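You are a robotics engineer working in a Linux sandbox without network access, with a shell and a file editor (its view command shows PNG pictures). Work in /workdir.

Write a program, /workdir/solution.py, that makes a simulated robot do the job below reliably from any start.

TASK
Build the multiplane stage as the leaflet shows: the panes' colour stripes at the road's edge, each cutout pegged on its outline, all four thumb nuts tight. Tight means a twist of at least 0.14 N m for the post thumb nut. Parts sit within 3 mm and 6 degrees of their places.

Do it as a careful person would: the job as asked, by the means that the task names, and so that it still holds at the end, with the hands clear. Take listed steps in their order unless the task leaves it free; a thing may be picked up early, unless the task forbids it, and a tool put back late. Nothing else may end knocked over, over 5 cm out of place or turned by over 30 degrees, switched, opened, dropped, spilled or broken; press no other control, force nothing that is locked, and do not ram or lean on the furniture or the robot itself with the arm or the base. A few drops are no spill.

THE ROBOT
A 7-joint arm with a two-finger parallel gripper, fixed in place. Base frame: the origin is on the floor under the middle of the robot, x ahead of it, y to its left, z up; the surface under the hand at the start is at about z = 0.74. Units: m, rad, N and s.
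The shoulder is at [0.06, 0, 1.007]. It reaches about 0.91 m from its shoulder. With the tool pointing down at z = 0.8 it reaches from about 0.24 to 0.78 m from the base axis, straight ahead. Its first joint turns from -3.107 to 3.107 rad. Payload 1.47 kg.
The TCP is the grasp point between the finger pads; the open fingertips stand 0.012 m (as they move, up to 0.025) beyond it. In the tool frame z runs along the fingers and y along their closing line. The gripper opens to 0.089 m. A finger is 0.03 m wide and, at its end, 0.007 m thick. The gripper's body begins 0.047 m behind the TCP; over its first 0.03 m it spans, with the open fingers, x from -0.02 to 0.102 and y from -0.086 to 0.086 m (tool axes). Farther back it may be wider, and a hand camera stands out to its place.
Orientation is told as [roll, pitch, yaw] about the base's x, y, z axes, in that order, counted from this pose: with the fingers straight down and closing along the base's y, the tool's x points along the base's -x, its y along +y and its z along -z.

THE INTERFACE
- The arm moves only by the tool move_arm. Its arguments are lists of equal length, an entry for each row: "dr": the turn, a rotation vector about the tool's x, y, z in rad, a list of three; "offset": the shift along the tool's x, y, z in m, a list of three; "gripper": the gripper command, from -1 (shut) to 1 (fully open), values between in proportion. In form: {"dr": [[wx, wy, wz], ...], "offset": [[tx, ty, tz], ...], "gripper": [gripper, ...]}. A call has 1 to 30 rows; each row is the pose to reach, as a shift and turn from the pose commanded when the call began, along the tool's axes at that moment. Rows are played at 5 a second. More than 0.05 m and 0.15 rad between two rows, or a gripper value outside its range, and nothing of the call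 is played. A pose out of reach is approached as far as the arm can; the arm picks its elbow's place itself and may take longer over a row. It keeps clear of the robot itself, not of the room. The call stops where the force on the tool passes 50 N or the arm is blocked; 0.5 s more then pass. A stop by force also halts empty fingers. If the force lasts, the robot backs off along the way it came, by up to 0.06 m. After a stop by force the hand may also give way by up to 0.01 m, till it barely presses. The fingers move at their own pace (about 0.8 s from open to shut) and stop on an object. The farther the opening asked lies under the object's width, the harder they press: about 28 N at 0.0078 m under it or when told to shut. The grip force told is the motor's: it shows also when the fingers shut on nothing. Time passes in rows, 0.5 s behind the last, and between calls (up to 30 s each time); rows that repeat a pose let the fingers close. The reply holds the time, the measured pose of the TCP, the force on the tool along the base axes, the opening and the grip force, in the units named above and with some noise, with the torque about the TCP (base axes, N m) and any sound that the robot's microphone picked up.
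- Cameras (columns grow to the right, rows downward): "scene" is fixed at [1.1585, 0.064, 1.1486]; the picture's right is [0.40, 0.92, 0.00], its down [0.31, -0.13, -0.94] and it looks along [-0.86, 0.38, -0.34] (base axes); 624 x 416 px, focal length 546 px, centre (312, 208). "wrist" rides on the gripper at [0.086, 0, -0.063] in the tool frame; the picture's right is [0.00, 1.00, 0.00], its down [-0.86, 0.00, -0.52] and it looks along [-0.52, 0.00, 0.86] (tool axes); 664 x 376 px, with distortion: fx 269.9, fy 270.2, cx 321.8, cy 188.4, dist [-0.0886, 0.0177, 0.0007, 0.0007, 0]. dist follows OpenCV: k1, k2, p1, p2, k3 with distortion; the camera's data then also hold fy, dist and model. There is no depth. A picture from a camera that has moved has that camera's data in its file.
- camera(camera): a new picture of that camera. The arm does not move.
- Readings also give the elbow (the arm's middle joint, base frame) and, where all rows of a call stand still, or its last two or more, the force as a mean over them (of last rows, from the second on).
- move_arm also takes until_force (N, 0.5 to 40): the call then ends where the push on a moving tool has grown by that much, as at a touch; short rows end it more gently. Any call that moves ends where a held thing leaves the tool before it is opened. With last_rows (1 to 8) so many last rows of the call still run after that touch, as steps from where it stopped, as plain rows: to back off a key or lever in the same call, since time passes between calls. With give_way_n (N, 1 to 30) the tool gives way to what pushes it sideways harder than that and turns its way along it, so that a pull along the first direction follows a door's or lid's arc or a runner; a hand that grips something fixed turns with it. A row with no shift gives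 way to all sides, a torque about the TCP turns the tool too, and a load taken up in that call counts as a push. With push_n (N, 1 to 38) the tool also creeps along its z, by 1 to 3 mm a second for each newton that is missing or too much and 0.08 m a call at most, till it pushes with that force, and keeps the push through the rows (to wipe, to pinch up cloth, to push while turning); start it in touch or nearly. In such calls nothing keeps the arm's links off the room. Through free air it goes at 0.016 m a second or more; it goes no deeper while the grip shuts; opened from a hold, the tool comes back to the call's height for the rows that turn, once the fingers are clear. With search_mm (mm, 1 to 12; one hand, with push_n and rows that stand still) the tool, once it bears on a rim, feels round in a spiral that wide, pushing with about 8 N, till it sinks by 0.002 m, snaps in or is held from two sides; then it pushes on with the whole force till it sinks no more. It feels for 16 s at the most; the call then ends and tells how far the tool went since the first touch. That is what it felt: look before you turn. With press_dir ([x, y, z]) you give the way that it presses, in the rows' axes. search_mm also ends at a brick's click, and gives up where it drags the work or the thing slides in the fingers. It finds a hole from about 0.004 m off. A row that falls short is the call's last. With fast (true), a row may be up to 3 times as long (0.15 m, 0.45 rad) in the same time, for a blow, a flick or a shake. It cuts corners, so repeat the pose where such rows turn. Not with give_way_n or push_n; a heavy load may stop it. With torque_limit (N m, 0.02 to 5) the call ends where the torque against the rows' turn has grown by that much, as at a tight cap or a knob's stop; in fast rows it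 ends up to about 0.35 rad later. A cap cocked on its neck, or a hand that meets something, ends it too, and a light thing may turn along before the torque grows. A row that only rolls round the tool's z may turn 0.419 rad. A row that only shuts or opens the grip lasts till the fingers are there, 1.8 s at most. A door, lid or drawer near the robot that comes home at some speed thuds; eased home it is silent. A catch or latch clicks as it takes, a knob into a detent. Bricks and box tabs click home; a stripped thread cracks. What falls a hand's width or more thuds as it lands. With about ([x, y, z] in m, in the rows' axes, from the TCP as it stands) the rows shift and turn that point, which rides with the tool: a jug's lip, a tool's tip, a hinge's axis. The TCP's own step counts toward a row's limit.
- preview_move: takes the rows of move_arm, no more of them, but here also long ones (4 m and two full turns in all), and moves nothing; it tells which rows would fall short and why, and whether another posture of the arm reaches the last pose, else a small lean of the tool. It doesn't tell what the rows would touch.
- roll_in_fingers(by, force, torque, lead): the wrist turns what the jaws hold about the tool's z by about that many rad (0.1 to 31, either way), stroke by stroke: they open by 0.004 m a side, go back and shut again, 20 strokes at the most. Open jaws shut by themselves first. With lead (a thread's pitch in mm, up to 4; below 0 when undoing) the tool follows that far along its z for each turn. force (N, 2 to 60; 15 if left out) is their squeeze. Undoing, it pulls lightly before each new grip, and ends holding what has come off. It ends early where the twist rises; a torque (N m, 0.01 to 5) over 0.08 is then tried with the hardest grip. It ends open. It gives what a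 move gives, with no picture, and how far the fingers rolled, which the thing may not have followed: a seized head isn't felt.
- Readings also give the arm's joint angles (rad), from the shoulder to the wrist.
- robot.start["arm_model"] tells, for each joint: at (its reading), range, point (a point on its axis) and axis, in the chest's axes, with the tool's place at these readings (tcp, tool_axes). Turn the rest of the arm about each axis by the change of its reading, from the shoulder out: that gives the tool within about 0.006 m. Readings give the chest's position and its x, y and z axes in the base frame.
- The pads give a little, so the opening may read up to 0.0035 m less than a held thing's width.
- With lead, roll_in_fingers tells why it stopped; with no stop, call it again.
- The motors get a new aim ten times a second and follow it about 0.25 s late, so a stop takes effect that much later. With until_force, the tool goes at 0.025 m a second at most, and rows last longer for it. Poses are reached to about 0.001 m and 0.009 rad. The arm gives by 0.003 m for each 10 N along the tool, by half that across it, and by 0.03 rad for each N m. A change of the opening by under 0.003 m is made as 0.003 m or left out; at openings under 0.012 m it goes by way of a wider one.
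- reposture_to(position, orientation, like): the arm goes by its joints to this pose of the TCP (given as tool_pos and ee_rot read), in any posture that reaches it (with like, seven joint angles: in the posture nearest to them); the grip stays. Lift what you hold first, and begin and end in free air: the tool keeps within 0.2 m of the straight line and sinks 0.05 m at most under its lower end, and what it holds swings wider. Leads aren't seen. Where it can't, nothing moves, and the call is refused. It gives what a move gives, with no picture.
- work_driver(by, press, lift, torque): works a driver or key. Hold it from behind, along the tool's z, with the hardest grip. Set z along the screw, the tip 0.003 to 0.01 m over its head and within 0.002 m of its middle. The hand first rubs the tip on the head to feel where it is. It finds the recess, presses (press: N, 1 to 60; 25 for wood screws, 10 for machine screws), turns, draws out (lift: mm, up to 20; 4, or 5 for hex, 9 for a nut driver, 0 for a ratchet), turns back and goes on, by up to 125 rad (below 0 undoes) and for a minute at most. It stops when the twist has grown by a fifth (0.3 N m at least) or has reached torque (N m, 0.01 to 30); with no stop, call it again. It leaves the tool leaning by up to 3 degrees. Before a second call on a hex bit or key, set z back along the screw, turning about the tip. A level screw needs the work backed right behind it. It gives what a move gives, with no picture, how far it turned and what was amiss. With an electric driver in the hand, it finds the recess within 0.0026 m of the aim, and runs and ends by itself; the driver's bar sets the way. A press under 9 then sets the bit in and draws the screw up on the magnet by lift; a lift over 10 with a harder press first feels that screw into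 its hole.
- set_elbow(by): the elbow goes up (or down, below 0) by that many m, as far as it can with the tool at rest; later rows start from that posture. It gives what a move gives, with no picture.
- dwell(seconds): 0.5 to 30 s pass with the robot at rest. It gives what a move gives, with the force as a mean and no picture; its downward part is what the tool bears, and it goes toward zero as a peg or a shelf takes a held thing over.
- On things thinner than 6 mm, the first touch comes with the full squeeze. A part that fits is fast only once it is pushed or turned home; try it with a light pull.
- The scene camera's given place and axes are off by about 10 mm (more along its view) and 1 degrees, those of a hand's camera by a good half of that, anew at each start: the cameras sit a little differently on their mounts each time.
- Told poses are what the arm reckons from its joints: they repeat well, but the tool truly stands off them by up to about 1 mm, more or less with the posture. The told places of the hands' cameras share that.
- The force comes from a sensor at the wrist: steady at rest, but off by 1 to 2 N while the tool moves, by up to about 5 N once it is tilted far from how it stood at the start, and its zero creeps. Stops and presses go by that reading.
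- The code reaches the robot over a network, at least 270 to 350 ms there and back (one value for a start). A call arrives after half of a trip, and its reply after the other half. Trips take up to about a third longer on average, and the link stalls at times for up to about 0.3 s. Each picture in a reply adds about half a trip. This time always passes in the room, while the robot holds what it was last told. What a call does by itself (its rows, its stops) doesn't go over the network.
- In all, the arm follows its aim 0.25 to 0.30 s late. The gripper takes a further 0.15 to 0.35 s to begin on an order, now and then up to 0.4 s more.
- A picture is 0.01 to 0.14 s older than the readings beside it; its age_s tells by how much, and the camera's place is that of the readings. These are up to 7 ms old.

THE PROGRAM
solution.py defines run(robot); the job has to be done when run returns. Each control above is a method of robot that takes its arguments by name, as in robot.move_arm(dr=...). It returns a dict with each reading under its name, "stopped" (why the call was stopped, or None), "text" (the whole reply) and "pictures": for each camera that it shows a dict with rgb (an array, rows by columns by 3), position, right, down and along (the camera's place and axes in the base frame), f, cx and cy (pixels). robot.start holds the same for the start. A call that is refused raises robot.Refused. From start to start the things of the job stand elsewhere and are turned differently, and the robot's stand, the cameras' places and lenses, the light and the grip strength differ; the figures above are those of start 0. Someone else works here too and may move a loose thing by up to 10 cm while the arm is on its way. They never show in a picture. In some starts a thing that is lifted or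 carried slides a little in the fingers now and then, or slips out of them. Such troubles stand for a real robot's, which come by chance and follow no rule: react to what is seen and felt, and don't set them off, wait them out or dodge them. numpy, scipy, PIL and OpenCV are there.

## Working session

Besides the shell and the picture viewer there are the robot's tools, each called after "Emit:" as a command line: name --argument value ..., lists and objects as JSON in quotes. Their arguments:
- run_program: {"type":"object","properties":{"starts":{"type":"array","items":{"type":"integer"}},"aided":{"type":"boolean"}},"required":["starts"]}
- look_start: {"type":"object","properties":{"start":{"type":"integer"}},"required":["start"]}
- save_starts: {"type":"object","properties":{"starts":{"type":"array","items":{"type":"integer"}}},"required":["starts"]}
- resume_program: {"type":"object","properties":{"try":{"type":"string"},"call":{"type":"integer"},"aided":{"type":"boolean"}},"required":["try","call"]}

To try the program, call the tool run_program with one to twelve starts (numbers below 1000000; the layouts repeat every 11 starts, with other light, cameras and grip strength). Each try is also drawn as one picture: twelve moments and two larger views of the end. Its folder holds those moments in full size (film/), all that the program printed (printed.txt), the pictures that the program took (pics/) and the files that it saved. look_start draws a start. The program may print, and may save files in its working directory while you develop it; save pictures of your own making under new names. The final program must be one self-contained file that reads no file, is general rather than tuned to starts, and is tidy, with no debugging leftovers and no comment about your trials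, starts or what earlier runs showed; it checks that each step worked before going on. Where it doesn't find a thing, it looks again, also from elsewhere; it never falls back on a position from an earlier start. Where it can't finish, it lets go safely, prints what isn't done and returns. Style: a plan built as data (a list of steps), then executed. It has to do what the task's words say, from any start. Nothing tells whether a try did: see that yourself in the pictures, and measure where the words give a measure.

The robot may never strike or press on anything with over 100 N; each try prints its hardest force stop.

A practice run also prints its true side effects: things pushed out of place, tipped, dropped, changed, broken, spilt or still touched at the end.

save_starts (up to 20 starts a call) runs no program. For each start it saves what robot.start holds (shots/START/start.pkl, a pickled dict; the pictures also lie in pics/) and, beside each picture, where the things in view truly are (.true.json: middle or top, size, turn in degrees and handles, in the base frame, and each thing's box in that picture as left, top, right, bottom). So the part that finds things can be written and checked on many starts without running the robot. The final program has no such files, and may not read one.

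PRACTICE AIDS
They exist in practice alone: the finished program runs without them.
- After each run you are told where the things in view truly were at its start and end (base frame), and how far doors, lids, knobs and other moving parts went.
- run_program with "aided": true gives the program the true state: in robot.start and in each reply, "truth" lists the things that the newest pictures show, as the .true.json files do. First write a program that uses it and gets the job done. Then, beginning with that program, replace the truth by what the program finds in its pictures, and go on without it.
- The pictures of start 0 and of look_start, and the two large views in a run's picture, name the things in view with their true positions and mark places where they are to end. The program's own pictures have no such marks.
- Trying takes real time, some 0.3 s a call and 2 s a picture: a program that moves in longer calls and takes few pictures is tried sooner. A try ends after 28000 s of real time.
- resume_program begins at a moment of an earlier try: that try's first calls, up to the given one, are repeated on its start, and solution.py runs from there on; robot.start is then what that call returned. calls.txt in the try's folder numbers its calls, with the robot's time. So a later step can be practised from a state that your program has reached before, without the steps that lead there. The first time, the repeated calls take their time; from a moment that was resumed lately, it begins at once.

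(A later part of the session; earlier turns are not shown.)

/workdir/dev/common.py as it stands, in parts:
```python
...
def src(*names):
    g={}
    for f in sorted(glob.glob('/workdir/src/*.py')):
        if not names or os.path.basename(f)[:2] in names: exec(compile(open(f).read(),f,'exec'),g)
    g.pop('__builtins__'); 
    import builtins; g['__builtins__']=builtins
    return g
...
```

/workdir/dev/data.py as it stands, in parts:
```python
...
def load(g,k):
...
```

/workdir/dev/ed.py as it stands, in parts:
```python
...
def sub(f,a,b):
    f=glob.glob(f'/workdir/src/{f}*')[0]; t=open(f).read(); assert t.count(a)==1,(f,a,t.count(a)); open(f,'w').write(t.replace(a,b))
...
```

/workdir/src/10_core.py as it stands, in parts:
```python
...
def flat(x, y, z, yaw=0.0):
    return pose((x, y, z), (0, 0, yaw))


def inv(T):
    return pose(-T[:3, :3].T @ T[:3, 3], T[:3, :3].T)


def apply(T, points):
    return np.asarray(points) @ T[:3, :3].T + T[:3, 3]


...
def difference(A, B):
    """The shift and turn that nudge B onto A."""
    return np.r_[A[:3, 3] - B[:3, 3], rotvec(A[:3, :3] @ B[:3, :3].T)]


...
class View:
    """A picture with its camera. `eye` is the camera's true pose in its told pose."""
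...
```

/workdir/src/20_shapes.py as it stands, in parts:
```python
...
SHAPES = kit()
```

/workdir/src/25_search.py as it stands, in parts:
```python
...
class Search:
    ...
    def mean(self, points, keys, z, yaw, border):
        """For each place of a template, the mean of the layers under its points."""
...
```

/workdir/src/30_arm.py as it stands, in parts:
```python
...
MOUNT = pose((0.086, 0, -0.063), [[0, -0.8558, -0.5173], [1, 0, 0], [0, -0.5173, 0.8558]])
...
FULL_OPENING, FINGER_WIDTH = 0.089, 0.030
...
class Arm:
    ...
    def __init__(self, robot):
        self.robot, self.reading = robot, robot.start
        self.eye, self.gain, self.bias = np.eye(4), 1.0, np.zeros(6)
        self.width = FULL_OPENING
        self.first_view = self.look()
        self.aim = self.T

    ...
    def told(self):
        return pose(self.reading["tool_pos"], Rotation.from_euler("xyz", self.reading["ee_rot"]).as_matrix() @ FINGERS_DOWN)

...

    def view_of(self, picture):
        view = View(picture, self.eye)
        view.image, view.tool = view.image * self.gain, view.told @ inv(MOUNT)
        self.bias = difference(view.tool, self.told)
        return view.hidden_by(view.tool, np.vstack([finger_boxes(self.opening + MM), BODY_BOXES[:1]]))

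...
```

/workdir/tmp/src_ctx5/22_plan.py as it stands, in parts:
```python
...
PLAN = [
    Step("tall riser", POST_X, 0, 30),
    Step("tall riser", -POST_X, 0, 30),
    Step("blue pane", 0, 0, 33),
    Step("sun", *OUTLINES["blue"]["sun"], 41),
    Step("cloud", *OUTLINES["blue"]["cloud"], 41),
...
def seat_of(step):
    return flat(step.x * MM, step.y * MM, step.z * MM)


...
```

View /workdir/tmp/a.png

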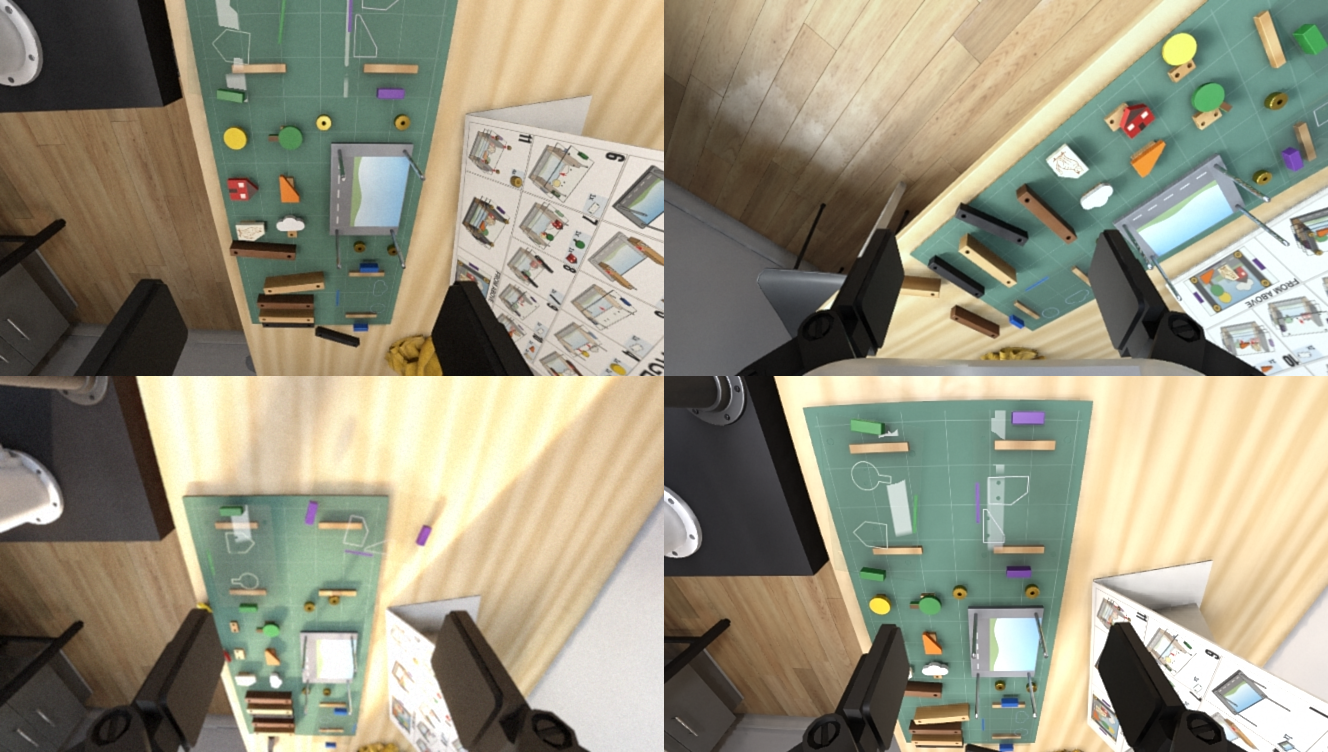

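```bash
cd /workdir/dev; cat ed.py; python - <<'E'
from ed import *
sub('30','''        self.width = FULL_OPENING
        self.first_view''','''        self.width, self.mount_readings = FULL_OPENING, []
        self.first_view''')
sub('30','''    def view_of(self, picture):
        view = View(picture, self.eye)
        view.image, view.tool = view.image * self.gain, view.told @ inv(MOUNT)
''','''    def told_mount(self, view):
        """The camera's told pose on the tool. It may lie off along the view, which shows apart from
        the readings' own offset as the hand is turned."""
        self.mount_readings.append((view.told[:3, 2], difference(view.told @ inv(MOUNT), self.told)[:3]))
        along, off = np.transpose(self.mount_readings[:20], (1, 0, 2))
        weights = along - 0.98 * along.mean(0)
        return MOUNT @ flat(0, 0, np.sum(weights * off) / np.sum(weights * along))

    def view_of(self, picture):
        view = View(picture, self.eye)
        view.image, view.tool = view.image * self.gain, view.told @ inv(self.told_mount(view))
''')
E
cd ../runs; for s in 66 68 69 70 72 73 75 76; do echo == $s; grep -E "SCREW|roll|TAKE thumb|TROUBLE|seated\? thumb|FINISH" 016_start$s/log.txt | awk '/TAKE thumb/{f=1} f' | head -32 | cut -c1-150; done
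```

```text
import glob
def sub(f,a,b):
    f=glob.glob(f'/workdir/src/{f}*')[0]; t=open(f).read(); assert t.count(a)==1,(f,a,t.count(a)); open(f,'w').write(t.replace(a,b))
def cut(f,a,z,b):
    """replace from a up to (not including) z"""
    f=glob.glob(f'/workdir/src/{f}*')[0]; t=open(f).read(); assert t.count(a)==1,(f,a,t.count(a)); i=t.index(a); j=t.index(z,i+1) if z else len(t); open(f,'w').write(t[:i]+b+t[j:])
== 66
  54 p13 TAKE thumb nut <114.1 -4.8 2.8 y-2.0 t0.0> g0,0/105 f1 l0 d10
  71 p15 TROUBLE the thumb nut isn't where it was
 136 p25 TAKE thumb nut <-116.0 -70.9 2.8 y0.7 t0.0> g0,0/165 f1 l10 d10
 207 p32 TAKE thumb nut <-117.0 38.4 3.0 y-0.0 t0.0> g0,0/90 f0 l0 d10
 280 p39 TAKE thumb nut <122.0 58.1 2.9 y-1.5 t0.0> g0,0/105 f1 l0 d10
1059 p137 TAKE thumb nut <-209.0 -87.1 2.9 y-1.7 t0.0> g0,0/0 f0 l0 d7
1092 p141 SCREW 5.55 5.55 180
1142 p141 roll [-0.1 0.0 -2.6] 0.739 0.0296 13 None
1193 p141 roll [0.1 -0.1 -3.6] 1.01 0.0296 13 None
1243 p141 roll [0.6 -0.3 -5.6] 0.581 0.03 10.1 it turns too hard, or the strokes slip, at about 0.19 N m
1244 p142 seated? thumb nut 0.516 0.618 [0.3 -0.6 -0.1 -0.4 -0.6 0.4]
1244 p142 TAKE thumb nut <148.1 -80.7 3.0 y-1.8 t0.0> g0,0/90 f1 l0 d7
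1272 p146 SCREW 6.03 6.03 180
1322 p146 roll [-0.4 0.7 -3.3] 0.586 0.0296 13 None
1373 p146 roll [-0.2 0.7 -3.3] 0.76 0.0308 13 None
1422 p146 roll [-0.3 0.3 -4.2] 0.706 0.03 9.06 it turns too hard, or the strokes slip, at about 0.20 N m
1423 p147 seated? thumb nut 0.648 0.839 [0.3 -0.3 0.1 -0.3 0.5 0.3]
1423 p147 TAKE thumb nut <-149.3 -79.7 2.8 y-100.3 t0.0> g0,0/14 f1 l0 d7
1460 p151 SCREW 5.87 5.87 180
1510 p151 roll [-0.1 0.6 -2.9] 0.323 0.0296 13 None
1561 p151 roll [0.3 0.7 -3.7] 0.549 0.0296 13 None
1619 p151 roll [0.1 0.7 -5.9] 0.52 0.0296 11.4 the twist at the wrist rose to the torque asked for
1621 p152 seated? thumb nut 0.671 0.871 [-0.1 0.2 -0.0 -0.0 0.2 0.6]
1621 p152 TAKE thumb nut <103.5 -96.5 2.8 y-5.8 t0.0> g0,0/14 f1 l0 d7
1650 p156 SCREW 5.64 1.87 180
1700 p156 roll [0.1 -0.6 -2.6] 0.616 0.0296 13 None
1751 p156 roll [0.4 -1.3 -3.3] 0.859 0.0296 13 None
1798 p156 roll [-0.0 -0.5 -3.2] 0.599 0.0296 9.49 the twist at the wrist rose to the torque asked for
1800 p157 seated? thumb nut 0.593 0.675 [-0.0 -0.3 -0.0 -0.1 -0.2 0.2]
== 68
  44 p13 TAKE thumb nut <126.3 -0.8 2.1 y-0.0 t0.0> g0,0/165 f1 l10 d10
 135 p20 TAKE thumb nut <-171.3 8.8 2.3 y-6.7 t0.0> g0,0/90 f1 l20 d10 sh-8
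 208 p27 TAKE thumb nut <122.0 -52.8 2.4 y-0.2 t0.0> g0,0/105 f1 l0 d10
1122 p138 TAKE thumb nut <-66.5 -166.4 2.9 y-12.5 t0.0> g0,0/150 f1 l0 d7
1148 p142 SCREW 6.36 6.36 179
1198 p142 roll [0.9 0.0 -0.9] 0.339 0.0308 13 None
1249 p142 roll [1.1 0.1 -2.9] 0.778 0.0297 13 None
1300 p142 roll [1.1 0.2 -3.4] 0.719 0.0297 10.3 it turns too hard, or the strokes slip, at about 0.21 N m
1301 p143 seated? thumb nut 0.36 0.589 [0.4 -1.2 -0.2 -0.2 -0.2 0.1]
1301 p143 TAKE thumb nut <-198.1 -53.3 2.6 y60.9 t0.0> g0,0/90 f1 l5 d7
1346 p148 SCREW 6.41 4.15 167
1376 p148 roll [-2.6 -1.4 4.9] 0.618 0 4.33 the grip shut on nothing
1376 p148 TROUBLE the thumb nut has left its post
1471 p164 FINISH thumb nut(74,48)
1482 p165 SCREW 4.67 4.67 172
1525 p165 roll [-1.5 -1.3 4.2] 0.856 0 8.38 the grip shut on nothing
1525 p165 TROUBLE the thumb nut has left its post
1617 p181 FINISH thumb nut(74,48)
1626 p182 SCREW 3.1 3.1 172
1674 p182 roll [-0.3 1.2 4.8] 0.937 0 4.9 the grip shut on nothing
1674 p182 TROUBLE the thumb nut has left its post
1765 p198 FINISH thumb nut(74,48)
1774 p199 SCREW 2.5 2.5 172
1807 p199 roll [1.0 -0.5 4.0] 0.919 0 4.78 the grip shut on nothing
1807 p199 TROUBLE the thumb nut has left its post
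1907 p215 FINISH thumb nut(74,48)
1916 p216 SCREW 1.42 1.42 172
1958 p216 roll [2.9 -0.9 4.6] 0.727 0 7.31 the grip shut on nothing
1958 p216 TROUBLE the thumb nut has left its post
2066 p232 TAKE thumb nut <-164.2 81.8 2.4 y-19.4 t0.0> g0,0/135 f1 l0 d10
2154 p239 TAKE thumb nut <142.6 -143.6 2.5 y-18.4 t0.0> g0,0/135 f1 l8 d7
2201 p243 SCREW 10.7 10.7 172
== 69
  41 p13 TAKE thumb nut <117.0 -38.2 2.9 y-1.2 t0.0> g0,0/105 f1 l0 d10
  66 p15 TROUBLE the thumb nut slipped out of the fingers
 185 p31 TAKE thumb nut <-116.9 -38.2 2.4 y-1.0 t0.0> g0,0/75 f0 l0 d10
 258 p38 TAKE thumb nut <116.7 38.4 2.8 y-0.3 t0.0> g0,0/29 f0 l20 d7
 330 p45 TAKE thumb nut <-117.1 38.7 2.3 y-16.5 t0.0> g0,0/105 f0 l0 d10
 353 p48 TROUBLE the thumb nut slipped out of the fingers
 475 p64 TAKE thumb nut <100.6 -27.5 -1.0 y58.7 t91.6> g0,0/1000 f0 l40 d3 gap7 sh-6
 563 p71 TAKE thumb nut <-123.3 85.5 -10.5 y113.5 t178.4> g0,0/1060 f1 l58 d3 sh-12
 759 p90 TROUBLE the blue pane slipped out of the fingers
 798 p100 TAKE thumb nut <-36.0 -92.7 -0.5 y45.6 t91.8> g0,0/1000 f1 l0 d5
 871 p107 TAKE thumb nut <-125.9 -71.7 -0.8 y-118.1 t90.5> g0,0/1000 f1 l0 d5 sh-6
1149 p139 TROUBLE the medium riser slipped out of the fingers
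1211 p149 TAKE thumb nut <-32.8 -96.3 -0.8 y178.7 t91.0> g0,0/1015 f1 l0 d3
1293 p156 TAKE thumb nut <34.2 -80.6 -1.0 y-0.0 t91.2> g0,0/1000 f0 l15 d3
1364 p163 TROUBLE the thumb nut isn't where it was set down
1479 p179 TAKE thumb nut <170.0 -48.8 -3.6 y-45.9 t97.2> g0,0/1000 f0 l0 d5
1886 p236 TAKE thumb nut <35.1 -159.1 2.9 y-165.7 t0.1> g0,0/119 f0 l0 d7
1912 p240 SCREW 6.24 6.24 180
1962 p240 roll [-0.2 -1.1 -3.7] 0.42 0.0295 13 None
2013 p240 roll [0.2 -0.4 -5.2] 0.468 0.0295 13 None
2066 p240 roll [0.3 -0.6 -6.1] 0.947 0.0299 10.2 it turns too hard, or the strokes slip, at about 0.18 N m
2067 p241 seated? thumb nut 0.565 0.64 [-0.2 -1.2 -0.1 0.1 0.0 -0.1]
2067 p241 TAKE thumb nut <100.5 -155.9 3.0 y-88.0 t0.1> g0,0/45 f0 l5 d7
2088 p244 TROUBLE the thumb nut slipped out of the fingers
2174 p260 TAKE thumb nut <268.2 -36.3 -1.7 y-166.3 t91.2> g0,0/1000 f1 l65 d3 sh-10
2288 p267 TAKE thumb nut <146.8 -113.8 2.6 y9.5 t0.1> g0,0/150 f1 l5 d7
2320 p271 SCREW 6.17 6.17 175
2371 p271 roll [-0.2 -0.1 -3.2] 0.461 0.0317 13 None
2423 p271 roll [-0.7 -0.3 -4.2] 0.951 0.0295 13 None
2474 p271 roll [-0.5 0.1 -5.7] 0.312 0.0299 8.54 it turns too hard, or the strokes slip, at about 0.18 N m
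2475 p272 seated? thumb nut 0.634 0.802 [0.8 -1.1 -0.1 0.1 0.0 0.3]
2475 p272 TAKE thumb nut <170.3 -49.5 -1.9 y-45.7 t92.3> g0,0/1000 f0 l0 d5 sh-6
== 70
 137 p20 TAKE thumb nut <117.0 -38.3 2.5 y-0.0 t0.0> g0,0/105 f1 l0 d10
 201 p27 TAKE thumb nut <116.8 38.5 2.6 y-8.0 t0.0> g0,0/105 f1 l0 d10
 264 p34 TAKE thumb nut <-122.9 64.0 3.2 y0.6 t0.0> g0,0/75 f0 l0 d10
 329 p41 TAKE thumb nut <-116.9 -38.1 3.5 y-0.4 t0.0> g0,0/59 f0 l0 d10
 461 p55 TROUBLE the tall riser slipped out of the fingers
 807 p98 TROUBLE the cloud would not go into its seat
1234 p156 TROUBLE the low riser would not go into its seat
1472 p187 TAKE thumb nut <132.3 -125.6 2.9 y81.0 t0.0> g0,0/90 f1 l0 d7
1503 p191 SCREW 5.4 5.4 180
1553 p191 roll [0.1 0.9 -2.8] 0.779 0.032 13 None
1604 p191 roll [-0.2 0.3 -5.3] 0.787 0.032 13 None
1656 p191 roll [-0.2 0.2 -5.9] 0.433 0.0315 10.6 the twist at the wrist rose to the torque asked for
1658 p192 seated? thumb nut 0.556 0.656 [0.3 -0.7 -0.0 -0.1 -0.2 0.5]
1658 p192 TAKE thumb nut <-65.7 -162.0 2.9 y107.4 t0.0> g0,0/119 f1 l0 d7
1691 p196 SCREW 5.63 5.63 180
1740 p196 roll [0.3 -0.1 -3.5] 0.458 0.032 13 None
1793 p196 roll [0.1 0.1 -4.1] 0.719 0.0315 13 None
1844 p196 roll [0.3 0.1 -5.1] 0.692 0.0315 9.06 it turns too hard, or the strokes slip, at about 0.18 N m
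1845 p197 seated? thumb nut 0.571 0.831 [0.5 0.1 0.0 -0.2 0.1 0.1]
1845 p197 TAKE thumb nut <33.2 -158.2 2.7 y97.6 t0.0> g0,0/29 f1 l0 d7
1878 p201 SCREW 5.61 5.61 180
1928 p201 roll [0.7 -0.0 -2.9] 0.484 0.0295 13 None
1980 p201 roll [-0.0 0.8 -4.5] 0.724 0.0295 13 None
2030 p201 roll [0.1 0.8 -6.5] 0.719 0.0295 10.7 the twist at the wrist rose to the torque asked for
2032 p202 seated? thumb nut 0.549 0.667 [0.3 -0.8 -0.0 0.0 -0.2 1.3]
2032 p202 TAKE thumb nut <98.9 -156.0 2.8 y94.4 t0.0> g0,0/135 f1 l0 d7
2064 p206 SCREW 6.98 4.95 178
2135 p206 roll [-1.4 -1.0 -0.4] 0.867 0 12.2 the grip shut on nothing
2135 p206 TROUBLE the thumb nut has left its post
2191 p216 FINISH thumb nut(74,-48)
2197 p217 SCREW 3.15 -0.647 180
2251 p217 roll [-0.3 -1.0 -0.8] 0.541 0.0312 13 None
== 72
  56 p13 TAKE thumb nut <114.1 12.1 2.4 y0.1 t0.0> g0,0/75 f1 l0 d10
 143 p20 TAKE thumb nut <117.0 -38.3 2.5 y-0.1 t0.0> g0,0/105 f1 l0 d10
 206 p27 TAKE thumb nut <-116.0 74.1 2.6 y-0.1 t0.0> g0,0/90 f1 l0 d10
1105 p138 TAKE thumb nut <30.6 -160.9 3.1 y-1.0 t0.0> g0,0/135 f1 l0 d7
1135 p142 SCREW 4.53 4.53 180
1184 p142 roll [-0.7 -1.1 -1.1] 0.677 0.0312 13 None
1235 p142 roll [-1.2 -0.8 -3.6] 0.37 0.0308 13 None
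1286 p142 roll [-1.6 -1.1 -6.2] 0.749 0.03 10.1 it turns too hard, or the strokes slip, at about 0.18 N m
1287 p143 seated? thumb nut 0.551 0.642 [0.0 0.2 0.0 -0.3 -0.4 0.9]
1287 p143 TAKE thumb nut <-173.4 -88.6 2.9 y68.4 t0.0> g0,0/105 f1 l0 d7
1316 p147 SCREW 5.63 5.63 180
1366 p147 roll [0.5 -0.7 -3.0] 0.456 0.032 13 None
1417 p147 roll [0.2 -1.0 -3.7] 0.665 0.0316 13 None
1469 p147 roll [-0.4 -0.5 -6.3] 0.569 0.0316 9.43 the twist at the wrist rose to the torque asked for
1471 p148 seated? thumb nut 0.588 0.673 [0.4 -0.4 -0.1 0.1 -0.4 0.0]
1471 p148 TAKE thumb nut <30.5 -96.9 2.9 y-14.1 t0.0> g0,0/14 f1 l0 d7
1501 p152 SCREW 5.43 5.43 180
1551 p152 roll [-0.7 -0.0 -2.5] 0.593 0.0296 13 None
1602 p152 roll [-0.4 0.2 -4.2] 0.346 0.0296 13 None
1660 p152 roll [-0.6 0.1 -5.4] 0.597 0.0308 10.9 the twist at the wrist rose to the torque asked for
1661 p153 seated? thumb nut 0.585 0.688 [0.2 -0.3 -0.1 -0.3 -0.4 -0.0]
1661 p153 TAKE thumb nut <-128.8 -96.4 2.8 y-0.7 t0.0> g0,0/119 f0 l0 d7
1702 p157 SCREW 5.08 2.1 180
1759 p157 roll [-0.1 1.2 2.2] 0.777 0.032 13 None
1811 p157 roll [-0.1 0.0 -4.1] 0.544 0.032 13 None
1871 p157 roll [-0.8 0.2 -3.5] 0.578 0.0316 12.4 the twist at the wrist rose to the torque asked for
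1872 p158 seated? thumb nut 0.573 0.661 [0.4 -0.2 -0.1 -0.1 -0.2 0.3]
== 73
  50 p13 TAKE thumb nut <-116.8 -38.2 2.4 y-0.0 t0.0> g0,0/75 f0 l0 d10
 139 p20 TAKE thumb nut <117.0 -38.2 2.4 y-0.9 t0.0> g0,0/105 f1 l0 d10
 206 p27 TAKE thumb nut <-116.0 87.3 2.5 y-0.9 t0.0> g0,0/90 f1 l0 d10
 270 p34 TAKE thumb nut <117.1 38.7 2.8 y-53.4 t0.0> g0,0/150 f1 l0 d10
 600 p71 TROUBLE the arm fell short
1021 p126 TROUBLE the ramp can't be seated as it is held
1093 p132 TROUBLE the ramp has something in the way of the fingers
1224 p152 TAKE thumb nut <-66.1 -161.8 2.6 y9.0 t0.0> g0,0/119 f1 l0 d7
1250 p156 SCREW 5.13 5.13 180
1301 p156 roll [-0.3 -0.7 -2.4] 0.662 0.0318 13 None
1354 p156 roll [-0.9 -0.8 -3.6] 0.346 0.0318 13 None
1413 p156 roll [-0.3 -0.7 -6.0] 0.571 0.0315 11.4 the twist at the wrist rose to the torque asked for
1414 p157 seated? thumb nut 0.575 0.715 [-0.4 0.5 -0.0 0.1 -0.1 -0.6]
1414 p157 TAKE thumb nut <33.0 -158.1 2.6 y-5.1 t0.0> g0,0/45 f1 l0 d7
1446 p161 SCREW 4.87 4.87 180
1496 p161 roll [-0.7 0.4 -1.7] 0.637 0.0311 13 None
1548 p161 roll [-0.3 0.5 -4.3] 0.747 0.0308 13 None
1599 p161 roll [-0.7 0.1 -4.8] 0.577 0.0297 8.87 it turns too hard, or the strokes slip, at about 0.21 N m
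1600 p162 seated? thumb nut 0.509 0.714 [0.0 -0.3 0.1 -0.1 0.1 -0.5]
1600 p162 TAKE thumb nut <-132.4 -100.6 2.8 y-6.9 t0.0> g0,0/119 f0 l0 d7
1639 p166 SCREW 5.08 5.08 180
1688 p166 roll [0.1 -0.7 -3.0] 0.497 0.0318 13 None
1740 p166 roll [0.4 -0.3 -3.3] 0.989 0.0318 13 None
1798 p166 roll [-0.0 -1.0 -5.7] 0.491 0.0315 11.7 the twist at the wrist rose to the torque asked for
1799 p167 seated? thumb nut 0.513 0.704 [0.2 0.6 -0.0 -0.3 0.1 0.1]
1799 p167 TAKE thumb nut <32.8 -116.3 2.8 y-1.7 t0.0> g0,0/14 f1 l0 d7 gap7
1829 p171 SCREW 4.91 1.3 180
1879 p171 roll [-0.8 -0.9 -2.2] 0.671 0.0297 13 None
1931 p171 roll [-0.4 -0.4 -3.7] 0.386 0.0297 13 None
1988 p171 roll [-0.0 0.1 -2.1] 0.795 0.0297 10.5 the twist at the wrist rose to the torque asked for
1989 p172 seated? thumb nut 0.546 0.743 [0.0 0.1 0.0 -0.2 0.3 0.3]
== 75
 121 p20 TAKE thumb nut <117.0 -38.4 2.8 y1.3 t0.0> g0,0/105 f1 l0 d10
 184 p27 TAKE thumb nut <117.0 19.9 2.6 y0.9 t0.0> g0,0/90 f1 l0 d10
 201 p29 TROUBLE the thumb nut isn't where it was
 324 p45 TAKE thumb nut <-111.9 -68.8 2.7 y0.2 t0.0> g0,0/105 f0 l0 d10
 392 p52 TAKE thumb nut <-120.1 -4.0 2.7 y-0.5 t0.0> g0,0/90 f1 l0 d10
 458 p59 TAKE thumb nut <107.9 49.1 2.9 y-8.8 t0.0> g0,0/45 f0 l10 d10 gap7 sh8
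1196 p155 TAKE thumb nut <31.2 -160.8 3.2 y-28.8 t0.0> g0,0/165 f1 l0 d7
1221 p159 SCREW 6.44 6.44 180
1242 p159 roll [-0.7 1.0 1.7] 0.54 0 2.97 the grip shut on nothing
1242 p159 TROUBLE the thumb nut has left its post
1344 p175 TAKE thumb nut <-160.7 -68.2 3.1 y14.6 t0.0> g0,0/59 f0 l0 d7
1381 p179 SCREW 5.92 5.92 180
1431 p179 roll [0.3 -0.1 -2.2] 0.838 0.0315 13 None
1481 p179 roll [-0.5 -0.4 -4.0] 0.341 0.0311 13 None
1532 p179 roll [-0.3 -0.3 -6.2] 0.981 0.0308 10.2 it turns too hard, or the strokes slip, at about 0.20 N m
1534 p180 seated? thumb nut 0.559 0.66 [-0.2 -0.2 0.0 -0.2 -0.1 -1.1]
1534 p180 TAKE thumb nut <139.3 -70.3 3.0 y-151.4 t0.0> g0,0/75 f1 l5 d7
1572 p184 SCREW 7.81 7.81 175
1600 p184 roll [0.6 -0.7 2.5] 0.529 0 3.53 the grip shut on nothing
1600 p184 TROUBLE the thumb nut has left its post
1654 p194 FINISH thumb nut(74,48)
1663 p195 SCREW 5.38 5.38 175
1715 p195 roll [-0.4 -1.5 -1.0] 0.97 0.0315 13 None
1768 p195 roll [-1.1 -1.2 -3.7] 0.63 0.0297 13 None
1825 p195 roll [-0.2 -1.1 -4.2] 0.436 0.0297 8.43 the twist at the wrist rose to the torque asked for
1826 p196 seated? thumb nut 0.667 0.887 [-0.2 -1.1 0.2 -0.1 0.1 0.5]
1826 p196 TAKE thumb nut <-48.0 -118.9 3.1 y111.6 t0.0> g0,0/119 f1 l20 d10
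1888 p203 TAKE thumb nut <-144.6 33.3 3.1 y-5.9 t0.0> g0,0/90 f0 l0 d7
1919 p207 SCREW 5.37 5.37 180
1975 p207 roll [-0.2 0.5 -0.2] 0.312 0.0315 13 None
2026 p207 roll [-0.4 0.2 -4.0] 0.51 0.0297 13 None
2079 p207 roll [-0.1 0.2 -6.3] 0.694 0.0297 13 None
== 76
  52 p13 TAKE thumb nut <117.6 -38.1 3.0 y0.2 t0.0> g0,0/90 f1 l0 d7
  86 p15 TROUBLE the thumb nut isn't where it was
 220 p31 TAKE thumb nut <112.1 6.5 3.0 y-0.2 t0.0> g0,0/75 f1 l0 d10
 290 p38 TAKE thumb nut <-113.1 79.1 1.8 y0.3 t0.0> g0,0/75 f1 l0 d10
 349 p45 TAKE thumb nut <-117.1 -38.1 3.2 y1.1 t0.0> g0,0/59 f0 l0 d10
 717 p89 TROUBLE the sun would not go into its seat
1374 p161 TROUBLE the ramp can't be seated as it is held
1551 p181 TAKE thumb nut <-144.3 -52.8 2.4 y-2.0 t0.0> g0,0/105 f0 l0 d7 gap7
1585 p185 SCREW 5.51 5.51 180
1636 p185 roll [0.5 0.0 -2.0] 0.666 0.0295 13 None
1687 p185 roll [0.1 -0.3 -3.2] 0.659 0.0295 13 None
1738 p185 roll [0.5 -0.1 -4.4] 0.477 0.0295 9.86 it turns too hard, or the strokes slip, at about 0.18 N m
1740 p186 seated? thumb nut 0.489 0.571 [0.1 -0.1 -0.0 -0.1 -0.1 -0.5]
1740 p186 TAKE thumb nut <-144.2 12.8 2.7 y10.1 t0.0> g0,0/75 f0 l0 d7
1783 p190 SCREW 8.35 8.35 180
1824 p190 roll [1.5 1.7 2.6] 0.641 0 9.08 the grip shut on nothing
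1824 p190 TROUBLE the thumb nut has left its post
1918 p206 FINISH thumb nut(74,48)
1928 p207 SCREW 3.93 3.93 180
1980 p207 roll [0.3 -0.5 1.3] 0.46 0.0295 13 None
2043 p207 roll [0.2 -0.9 -1.0] 0.514 0.0301 13 None
2062 p207 roll [-0.0 0.1 -4.0] 0.243 0.0308 1.41 the twist at the wrist rose to the torque asked for
2063 p208 seated? thumb nut 0.488 0.571 [0.3 -1.1 -0.2 -0.5 -0.2 0.9]
2063 p208 TAKE thumb nut <-138.5 68.2 2.0 y1.6 t0.0> g0,0/75 f0 l0 d7
2099 p212 SCREW 4.28 4.28 180
2160 p212 roll [-0.6 -0.2 1.9] 1.16 0.0295 13 None
2213 p212 roll [-0.9 -0.7 -3.0] 0.897 0.0295 13 None
2264 p212 roll [-1.2 -0.6 -3.5] 0.965 0.0308 13 None
2289 p212 roll [-1.0 -0.7 -4.5] 0.484 0.0295 1.08 the twist at the wrist rose to the torque asked for
2291 p213 seated? thumb nut 0.663 0.827 [-0.4 0.2 0.0 -0.1 -0.0 0.0]
2291 p213 TAKE thumb nut <124.7 -77.0 3.2 y-136.4 t0.0> g0,0/14 f0 l0 d5
2321 p217 SCREW 4.67 4.67 179
```

```bash
cd /workdir/dev; export OMP_NUM_THREADS=1; grep -n -i -B1 -A14 "def make_nut\|def nut\|NUT_RADIUS *=" ../src/20_shapes.py | head -70; grep -n "OUTLINES *=" -A6 ../src/20_shapes.py; cat > s_.py <<'E'
from common import *
g=src(); globals().update({k:v for k,v in g.items() if k[0]!='_'})
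for st in PLAN[-4:]:
    for o in PLAN[-7:-4]:
        P=apply(seat_of(o),SHAPES[o.part].body)*1000; P=P[P[:,2]>82]
        if len(P):
            d=np.hypot(P[:,0]-st.x,P[:,1]-st.y); k=d.argmin()
            if d[k]<50: print(st,o.part,d[k],P[k],P[:,2].max())
print(SHAPES['ramp'].hull*1000)
E
python s_.py; cat x5.py | head -40; cat build.py
```

```text
207-
208:def nut_shape():
209-    """A knurled wheel with a boss under it."""
210-    rim, boss, outward = circle(0, 0, NUT_RADIUS), circle(0, 0, BOSS_RADIUS, count=18), np.c_[circle(0, 0, 1, count=18), np.zeros(18)]
211-    edges = Edges().prism(circle(0, 0, 9.9), -10.4, -0.2, spacing=2, foot_weight=0.4)
212-    edges.marking(circle(0, 0, 3.1), 0, DARK_INSIDE, spacing=0.8)
213-    edges.marking(circle(0, 0, 3.1)[::-1], -NUT_HEIGHT, DARK_INSIDE, spacing=0.8, face=-UP)
214-    edges.uprights(9.9 * outward[:, :2], (-2, -5, -8), outward, outward, CONTOUR, 0.8)
215-    edges.add(np.c_[boss, np.full(18, -NUT_HEIGHT)], np.cross(UP, outward), *[unit(outward - 0.7 * UP)] * 2, STEP, 0.8)
216-    spots = patch("brass", rim, 0, 12) + patch("hole", circle(0, 0, 2), 0, 2) + coat("brass", rim, -10, 0, 2)
217-    grasps = [Grasp(0, 0, 0, angle, 2 * NUT_RADIUS, 7) for angle in range(0, 180, 15)]
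218-    body = np.vstack([shell(rim, -10, 0, 3), shell(boss, -NUT_HEIGHT, -10, 3)])
219-    shape = Shape("thumb nut", "nut", NUT_HEIGHT, edges, body, spots, grasps, folds=0)
220-    shape.downs = [-UP] + slanted([90], [90])
221-    shape.marks = [Mark((BOSS_RADIUS * out - 11.5 * UP) * MM, unit(out - UP), 0.9, np.array([2.2 * out + 1.5 * UP, -1.8 * out - 1.5 * UP]) * MM)
222-                   for out in outward]
260:OUTLINES = {"blue": {"sun": (36.0, 32.4), "cloud": (-29.7, 31.0)},
261-            "green": {"tree": (40.0, -0.4), "house": (-38.0, 3.7)},
262-            "purple": {"ramp": (31.0, -35.2), "cat": (-15.3, -18.2)}}
263-SHAPES = kit()
Step(part='thumb nut', x=-74.0, y=-48.0, z=94) purple pane 36.235341863986875 [-91. -16.  94.] 94.0
Step(part='thumb nut', x=-74.0, y=-48.0, z=94) cat 42.59671348824931 [-31.8 -42.2  89. ] 89.0
Step(part='thumb nut', x=74.0, y=48.0, z=94) purple pane 35.35533905932738 [91.  17.  87.5] 94.0
Step(part='thumb nut', x=-74.0, y=48.0, z=94) purple pane 35.35533905932738 [-91.   17.   87.5] 94.0
Step(part='thumb nut', x=74.0, y=-48.0, z=94) purple pane 36.235341863986875 [ 91. -16.  94.] 94.0
Step(part='thumb nut', x=74.0, y=-48.0, z=94) ramp 20.015510938221407 [ 54.     -48.7878  85.    ] 89.0
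[[-22.5    -13.5      0.    ]
 [ 22.5     13.5      0.    ]
 [-22.5    -13.5     -8.    ]
 [ 22.5     13.5     -8.    ]
 [-21.5028 -14.      -8.    ]
 [ 20.4178 -14.      -8.    ]
 [ 23.     -13.5878  -8.    ]
 [ 23.      13.3612  -8.    ]
 [ 20.6445  14.      -8.    ]
 [ 14.6558  14.      -8.    ]
 [ 11.8853  13.2294  -8.    ]
 [-20.9853  -7.622   -8.    ]
 [-23.      -9.5085  -8.    ]
 [-23.     -12.5028  -8.    ]
 [-21.5028 -14.       0.    ]
 [ 20.4178 -14.       0.    ]
 [ 23.     -13.5878   0.    ]
 [ 23.      13.3612   0.    ]
 [ 20.6445  14.       0.    ]
 [ 14.6558  14.       0.    ]
 [ 11.8853  13.2294   0.    ]
 [-20.9853  -7.622    0.    ]
 [-23.      -9.5085   0.    ]
 [-23.     -12.5028   0.    ]
 [-11.7     -7.     -14.    ]
 [ 11.7     -7.     -14.    ]]


def run(robot):
    camera = robot.camera
    class R:
        def __getattr__(s, k): return getattr(robot, k)
        def camera(s, **k):
            r = camera(**k); _B.setdefault("truth", []).append(r.get("truth")); pickle.dump(_B["truth"], open("truth.pkl", "wb")); return r
    b = Builder(R()); dev_start(b); arm = b.arm
    rng = np.random.default_rng(int(robot.start["pictures"]["wrist"]["rgb"][::7, ::7].sum()))
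    b.first_survey(); w = b.world
    nb = int(rng.choice([0, 2, 5, 7]))
    try:
        for step in PLAN[:nb]:
            b.carry_out(step)
    except Trouble as t:
        log("TROUBLE", t)
    kinds = list(rng.permutation(["riser", "riser", "cutout", "cutout", "nut", "nut"])) + ["pane"]
    dropped = []
    for kind in kinds:
        ps = [p for p in w.loose if p.shape.kind == kind]
        for k in rng.permutation(len(ps))[:3]:
            part = ps[k]; step = b.outlook(part)[0]
            grip = choose_grip(w, part, step, limit=6)[1]
            if grip: break
        else: continue
        try:
            b.take(part, grip)
            cost, yaw = Site(w, part, w.stage @ seat_of(step), UNDER_WAY).seating(b.hold, arm.opening, entry_of(step))
            goal = b.aloft(raised(w.stage @ seat_of(step) @ flat(0, 0, 0, yaw), entry_of(step) + 0.012) @ inv(b.hold))
            way = [arm.aim]
            for T in map(b.aloft, between(arm.aim, goal, b.hold[:3, 3])): way += between(way[-1], T, step=0.049, turn=0.148)
            way = way[1:27]; r = int(rng.integers(-2, max(1, len(way) - 3)))
            if r < 0:
                way = [arm.aim] * 3; r = 0
            way = way[:r + 4]
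            rows = [inv(arm.aim) @ T for T in way]
            g = float(2 * (arm.opening + 0.012) / FULL_OPENING - 1)
            arm.adopt(robot.move_arm(dr=[rotvec(x).tolist() for x in rows], offset=[x[:3, 3].tolist() for x in rows], gripper=[-1.0 if i < r else g for i in range(len(rows))]))
            arm.width = arm.opening
import glob,sys,re
t=''.join(open(f).read() for f in sorted(glob.glob('/workdir/src/*.py')))
if len(sys.argv)>1:
    t+=open('/workdir/dev/devlog.py').read()+''.join(open(f).read() for f in sys.argv[2:])
else:
    t='\n'.join(l for l in t.split('\n') if not re.match(r'\s*log\(',l) and not l.endswith('# dev'))
compile(t,'s','exec'); open('/workdir/solution.py','w').write(t); print(t.count('\n'),'lines')
```

```bash
cd /workdir/runs; grep -E "SCREW|roll|TAKE thumb|TROUBLE|seated\? thumb|FINISH|INSPECT|found|missing" 016_start76/log.txt | awk '$1>2280' | head -24 | cut -c1-150; echo;  grep -E "SCREW|roll|TAKE thumb|TROUBLE|seated\? thumb|FINISH|INSPECT|found|missing|PUT" 016_start69/log.txt | awk '$1>2470' | head -34 | cut -c1-150; cd ../dev; cat pv.py | head -30
```

```text
2289 p212 roll [-1.0 -0.7 -4.5] 0.484 0.0295 1.08 the twist at the wrist rose to the torque asked for
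2291 p213 seated? thumb nut 0.663 0.827 [-0.4 0.2 0.0 -0.1 -0.0 0.0]
2291 p213 TAKE thumb nut <124.7 -77.0 3.2 y-136.4 t0.0> g0,0/14 f0 l0 d5
2321 p217 SCREW 4.67 4.67 179
2359 p217 roll [-0.9 -0.0 -5.4] 0.687 0 6.11 the grip shut on nothing
2359 p217 TROUBLE the thumb nut has left its post
2389 p224 found thumb nut 0.47 <71.0 -77.1 2.6 y4.8 t14.9>
2422 p227 INSPECT thumb nut 0.43 0.58 0.817 <72.5 -76.4 -10.4 y31.1 t177.1>
2422 p227 found thumb nut 0.298 <70.4 47.6 102.8 y-0.5 t4.3>
2440 p230 INSPECT thumb nut 0.23 0.319 0.707 <74.3 47.2 92.3 y-112.6 t174.9>
2440 p230 found thumb nut 0.294 <-22.1 -28.0 93.8 y-29.2 t68.0>
2455 p233 INSPECT thumb nut 0.295 0.334 0.441 <-12.0 -14.6 89.0 y-92.6 t102.7>
2455 p233 missing []
2455 p233 TROUBLE there's no way to grip the thumb nut
2501 p240 missing []
2501 p240 TROUBLE there's no way to grip the thumb nut
2556 p247 missing []
2556 p247 TROUBLE there's no way to grip the thumb nut
2607 p254 missing []
2607 p254 TROUBLE there's no way to grip the thumb nut
2663 p261 missing []
2663 p261 TROUBLE there's no way to grip the thumb nut
2721 p268 missing []
2721 p268 TROUBLE there's no way to grip the thumb nut

2474 p271 roll [-0.5 0.1 -5.7] 0.312 0.0299 8.54 it turns too hard, or the strokes slip, at about 0.18 N m
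2475 p272 seated? thumb nut 0.634 0.802 [0.8 -1.1 -0.1 0.1 0.0 0.3]
2475 p272 TAKE thumb nut <170.3 -49.5 -1.9 y-45.7 t92.3> g0,0/1000 f0 l0 d5 sh-6
2497 p275 PUT DOWN <156.8 -87.4 -0.6 y-90.0 t90.1>
2534 p279 INSPECT thumb nut 0.536 0.639 0.715 <157.5 -87.8 -0.6 y-92.6 t91.2>
2534 p279 TAKE thumb nut <157.5 -87.8 -0.6 y-91.0 t91.2> g0,0/1000 f0 l-15 d3 sh-6
2560 p282 PUT DOWN <-160.3 -72.7 5.5 y-90.0 t12.1>
2600 p286 INSPECT thumb nut 0.626 0.761 0 <-162.8 -73.3 2.8 y-6.0 t0.1>
2600 p286 TAKE thumb nut <-162.8 -73.3 2.8 y-6.0 t0.1> g0,0/75 f0 l0 d7
2630 p290 SCREW 4.59 4.59 180
2680 p290 roll [-0.6 -0.2 -3.1] 0.616 0.032 13 None
2731 p290 roll [-0.3 -0.2 -6.2] 0.482 0.032 13 None
2788 p290 roll [-0.4 -0.5 -6.1] 0.453 0.0317 11.6 the twist at the wrist rose to the torque asked for
2789 p291 seated? thumb nut 0.653 0.867 [-0.3 0.4 -0.0 -0.1 0.0 -0.2]
2789 p291 TAKE thumb nut <80.5 -128.2 -2.2 y172.8 t179.2> g0,0/1150 f0 l65 d5 sh-6
2823 p294 PUT DOWN <136.6 -101.0 -1.0 y45.1 t106.0>
2832 p294 TROUBLE the thumb nut slipped out of the fingers
2860 p301 found thumb nut 0.551 <26.3 41.4 97.5 y-0.6 t88.7>
2886 p304 INSPECT thumb nut 0.414 0.467 0.94 <-7.8 -21.4 87.3 y-72.4 t100.7>
2886 p304 found thumb nut 0.489 <138.7 -36.9 0.1 y97.2 t90.1>
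2913 p307 INSPECT thumb nut 0.356 0.476 0.986 <138.7 -36.9 -1.0 y94.2 t91.8>
2913 p307 found thumb nut 0.38 <-15.3 -9.0 88.9 y-102.7 t93.5>
2929 p310 INSPECT thumb nut 0.35 0.574 0 <4.8 -9.7 29.5 y121.9 t79.3>
2929 p310 missing []
2929 p310 TROUBLE there's no way to grip the thumb nut
2963 p317 missing []
2963 p317 TROUBLE there's no way to grip the thumb nut
3003 p324 missing []
3003 p324 TROUBLE there's no way to grip the thumb nut
3039 p331 missing []
3039 p331 TROUBLE there's no way to grip the thumb nut
3079 p338 missing []
3079 p338 TROUBLE there's no way to grip the thumb nut
3115 p345 missing []
"""pv.py run pics... : sheet of the program's pictures with the world overlaid (held part in magenta)."""
from common import *
g=src(); globals().update(g)
def run_dir(r): return sorted(glob.glob(f'/workdir/runs/*_start{r}' if '_' not in r else f'/workdir/runs/{r}'))[-1]
def get(r,n):
    d=run_dir(r); m=[x for x in pickle.load(open(d+'/meta.pkl','rb')) if x['n']==n][0]
    f=[f for f in sorted(glob.glob(d+'/pics/*wrist.png'),key=lambda f:int(os.path.basename(f).split('_')[0])) if not os.path.basename(f).startswith('000')][n-1]
    v=View(pic(f),m['eye']); v.image=v.image*np.float32(m['gain']); v.tool=v.told@inv(MOUNT)
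    v=v.hidden_by(v.tool,np.vstack([finger_boxes(m['opening']+MM),BODY_BOXES[:1]]))
    return v,m
if __name__=='__main__':
    ims=[]; a=sys.argv[1:]; mode='full'
    for x in a:
        if x in('full','tcp','raw'): mode=x; continue
        r,n=x.split(':'); v,m=get(r,int(n))
        items=[(SHAPES[m['held']].edges,v.tool@m['hold'])] if m['held'] else [(SHAPES[n_].edges,T) for n_,T,s in m['parts']]
        if mode=='raw': im=np.clip(v.image,0,255).astype(np.uint8)[...,::-1].copy()
        elif mode=='full': im=overlay(v,items,1)
        else:
            im=overlay(v,items,3); c=(v.project(apply(v.tool,[(0,0,.028)]))[0]*3).astype(int); im=cv2.copyMakeBorder(im,300,300,300,300,0)[c[1]+100:c[1]+476,c[0]+134:c[0]+466].copy()
        cv2.putText(im,x,(3,14),0,.5,(0,255,255),1); ims.append(im)
    per=1328//ims[0].shape[1]; ims+=[ims[0]*0]*(-len(ims)%min(per,len(ims)))
    cv2.imwrite('/workdir/tmp/a.png',np.vstack([np.hstack(ims[i:i+per]) for i in range(0,len(ims),per)]))
```

```bash
cd /workdir/dev; export OMP_NUM_THREADS=1; python pv.py full 016_start76:217 016_start76:226 016_start69:306 016_start69:309; grep -E "" ../runs/016_start76/log.txt | awk '$1>=2291 && $1<=2360' | cut -c1-170;  grep -E "" ../runs/016_start69/log.txt | awk '$1>=2789 && $1<=2835' | cut -c1-170
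```

```text
2291 p213 seated? thumb nut 0.663 0.827 [-0.4 0.2 0.0 -0.1 -0.0 0.0]
2291 p213 STEP thumb nut(74,-48) 3.34
2291 p213 TAKE thumb nut <124.7 -77.0 3.2 y-136.4 t0.0> g0,0/14 f0 l0 d5
2296 p214 refit thumb nut 0.597 0.744 0.745 [0.1 -0.5 0.1 1.2 2.8 -0.1] tilt 0.172
2299 p215 refit thumb nut 0.56 0.679 0.622 [0.2 -0.0 0.2 2.2 3.9 -0.0] tilt 0.256
2305 p215 gripped 0.0209 0.0203 [0.1 -0.2 0.3 -1.5 -1.0 -1.2]
2308 p216 hold 0.595 [0.0 0.0 0.2 0.2 3.3 -0.0] slid 0.722 [-2.3 -0.0 2.5 2.3 9.4 -0.4]
2308 p216 INSERT thumb nut(74,-48) 0.0121
2314 p217 hold 0.692 [0.0 0.1 -0.0 0.0 -0.8 -0.0] slid 0.703 [0.3 0.1 -0.3 0.2 -0.5 -0.5]
2314 p217 stage 0.392 105 [-0.0 -0.2 0.0 -0.0 0.0 0.3]
2316 p217 settled 0.199
2318 p217 lower True 1.67 [0.2 0.8 -0.2] [-0.11, 0.0, -0.02]
2320 p217 lower True 1.67 [0.1 0.8 -0.2] [-0.11, -0.02, -0.02]
2321 p217 SCREW 4.67 4.67 179
2359 p217 roll [-0.9 -0.0 -5.4] 0.687 0 6.11 the grip shut on nothing
2359 p217 TROUBLE the thumb nut has left its post
2789 p291 seated? thumb nut 0.653 0.867 [-0.3 0.4 -0.0 -0.1 0.0 -0.2]
2789 p291 STEP thumb nut(74,-48) 12
2789 p291 TAKE thumb nut <80.5 -128.2 -2.2 y172.8 t179.2> g0,0/1150 f0 l65 d5 sh-6
2809 p291 straightened [-0.232, 1.059, 1.009, 1.457, 0.267, 1.309, -1.934] [0.059, 0.789, 0.522, 1.419, 0.691, 1.485, -2.128] None
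2810 p292 refit first 0.459 0.611
2810 p292 refit thumb nut 0.459 0.611 0.611 [0.4 -0.7 -0.0 2.3 1.3 -0.1] tilt 179
2814 p293 refit first 0.452 0.589
2814 p293 refit thumb nut 0.452 0.589 0.575 [-0.1 0.1 0.4 0.5 1.1 -0.3] tilt 179
2820 p293 off aim [3.4 -1.5 2.9 -2.5 -8.0 -3.9] e_rot: [0.033, 1.127, -0.709] | ft_force: [3.4, 0.6, 3.0] | mean force: [2.17, 0.5, 2.59] | ft_torque: [-0.14, -0.31, -0.2
2820 p293 gripped 0.0209 0.0203 [-1.1 1.3 1.0 -3.9 2.7 -2.4]
2823 p294 hold 0.495 [0.7 -0.0 0.6 -0.0 -6.5 0.0] slid 0.701 [3.5 0.1 -1.6 0.1 8.6 2.0]
2823 p294 PUT DOWN <136.6 -101.0 -1.0 y45.1 t106.0>
2832 p294 TROUBLE the thumb nut slipped out of the fingers
```

View /workdir/tmp/a.png

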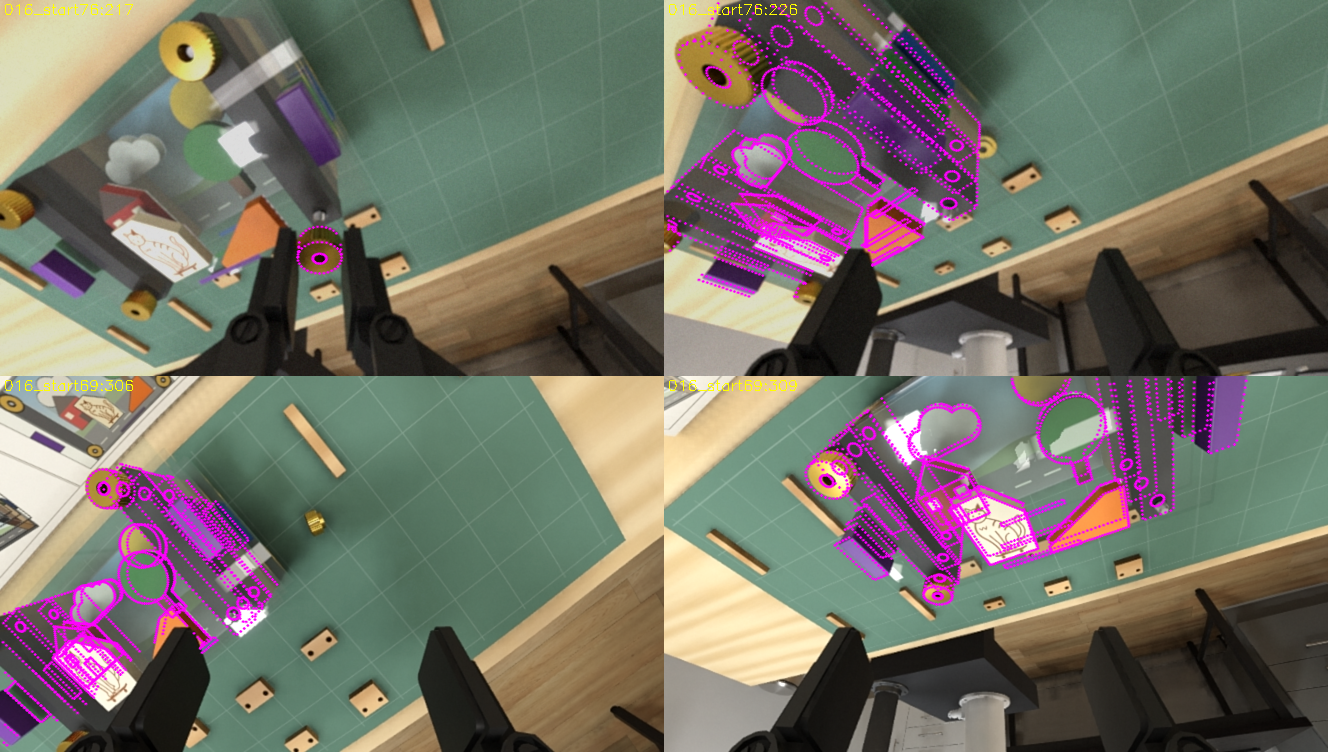

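```bash
cd /workdir/dev; export OMP_NUM_THREADS=1; cat > s_.py <<'E'
from pv import *
t=pickle.load(open('../runs/016_start76/truth.pkl','rb')); print(len(t))
for x in t[215][:30]: print(x)
E
python s_.py | cut -c1-220
```

```text
288
{'name': 'tall riser', 'centre': [0.426, 0.521, 0.774], 'size': [0.018, 0.118, 0.03], 'yaw': 0.0, 'tilt': 0, 'foot_top_z': [0.759, 0.789]}
{'name': 'tall riser', 'centre': [0.278, 0.523, 0.774], 'size': [0.018, 0.118, 0.03], 'yaw': -1.0, 'tilt': 0, 'foot_top_z': [0.759, 0.789]}
{'name': 'pane with blue grips', 'centre': [0.353, 0.523, 0.797], 'size': [0.208, 0.12, 0.016], 'yaw': -1.0, 'tilt': 0, 'foot_top_z': [0.789, 0.805]}
{'name': 'cloud cutout', 'centre': [0.323, 0.554, 0.793], 'size': [0.048, 0.027, 0.014], 'yaw': -1.0, 'tilt': 0, 'foot_top_z': [0.786, 0.8]}
{'name': 'sun cutout', 'centre': [0.388, 0.555, 0.793], 'size': [0.032, 0.032, 0.014], 'yaw': -1.0, 'tilt': 0, 'foot_top_z': [0.786, 0.8]}
{'name': 'medium riser', 'centre': [0.425, 0.521, 0.804], 'size': [0.018, 0.118, 0.024], 'yaw': -1.0, 'tilt': 0, 'foot_top_z': [0.792, 0.816]}
{'name': 'medium riser', 'centre': [0.278, 0.523, 0.804], 'size': [0.018, 0.118, 0.024], 'yaw': 0.0, 'tilt': 0, 'foot_top_z': [0.791, 0.816]}
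{'name': 'pane with green grips', 'centre': [0.352, 0.522, 0.824], 'size': [0.208, 0.12, 0.016], 'yaw': -1.0, 'tilt': 0, 'foot_top_z': [0.815, 0.832]}
{'name': 'house cutout', 'centre': [0.314, 0.527, 0.82], 'size': [0.036, 0.046, 0.014], 'yaw': 0.0, 'tilt': 0, 'foot_top_z': [0.813, 0.827]}
{'name': 'tree cutout', 'centre': [0.392, 0.522, 0.82], 'size': [0.034, 0.048, 0.014], 'yaw': -1.0, 'tilt': 0, 'foot_top_z': [0.813, 0.827]}
{'name': 'low riser', 'centre': [0.426, 0.522, 0.828], 'size': [0.018, 0.118, 0.018], 'yaw': 0.0, 'tilt': 0, 'foot_top_z': [0.819, 0.837]}
{'name': 'low riser', 'centre': [0.278, 0.523, 0.827], 'size': [0.018, 0.118, 0.018], 'yaw': 180.0, 'tilt': 0, 'foot_top_z': [0.818, 0.837]}
{'name': 'pane with purple grips', 'centre': [0.353, 0.521, 0.845], 'size': [0.208, 0.12, 0.016], 'yaw': 0.0, 'tilt': 0, 'foot_top_z': [0.836, 0.853]}
{'name': 'skating cat cutout', 'centre': [0.337, 0.504, 0.841], 'size': [0.035, 0.048, 0.014], 'yaw': 1.0, 'tilt': 0, 'foot_top_z': [0.833, 0.848]}
{'name': 'ramp cutout', 'centre': [0.383, 0.487, 0.841], 'size': [0.046, 0.028, 0.014], 'yaw': 0.0, 'tilt': 0, 'foot_top_z': [0.834, 0.848]}
{'name': 'post thumb nut', 'centre': [0.278, 0.475, 0.846], 'size': [0.021, 0.021, 0.013], 'yaw': 164.0, 'tilt': 0, 'foot_top_z': [0.84, 0.853]}
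```

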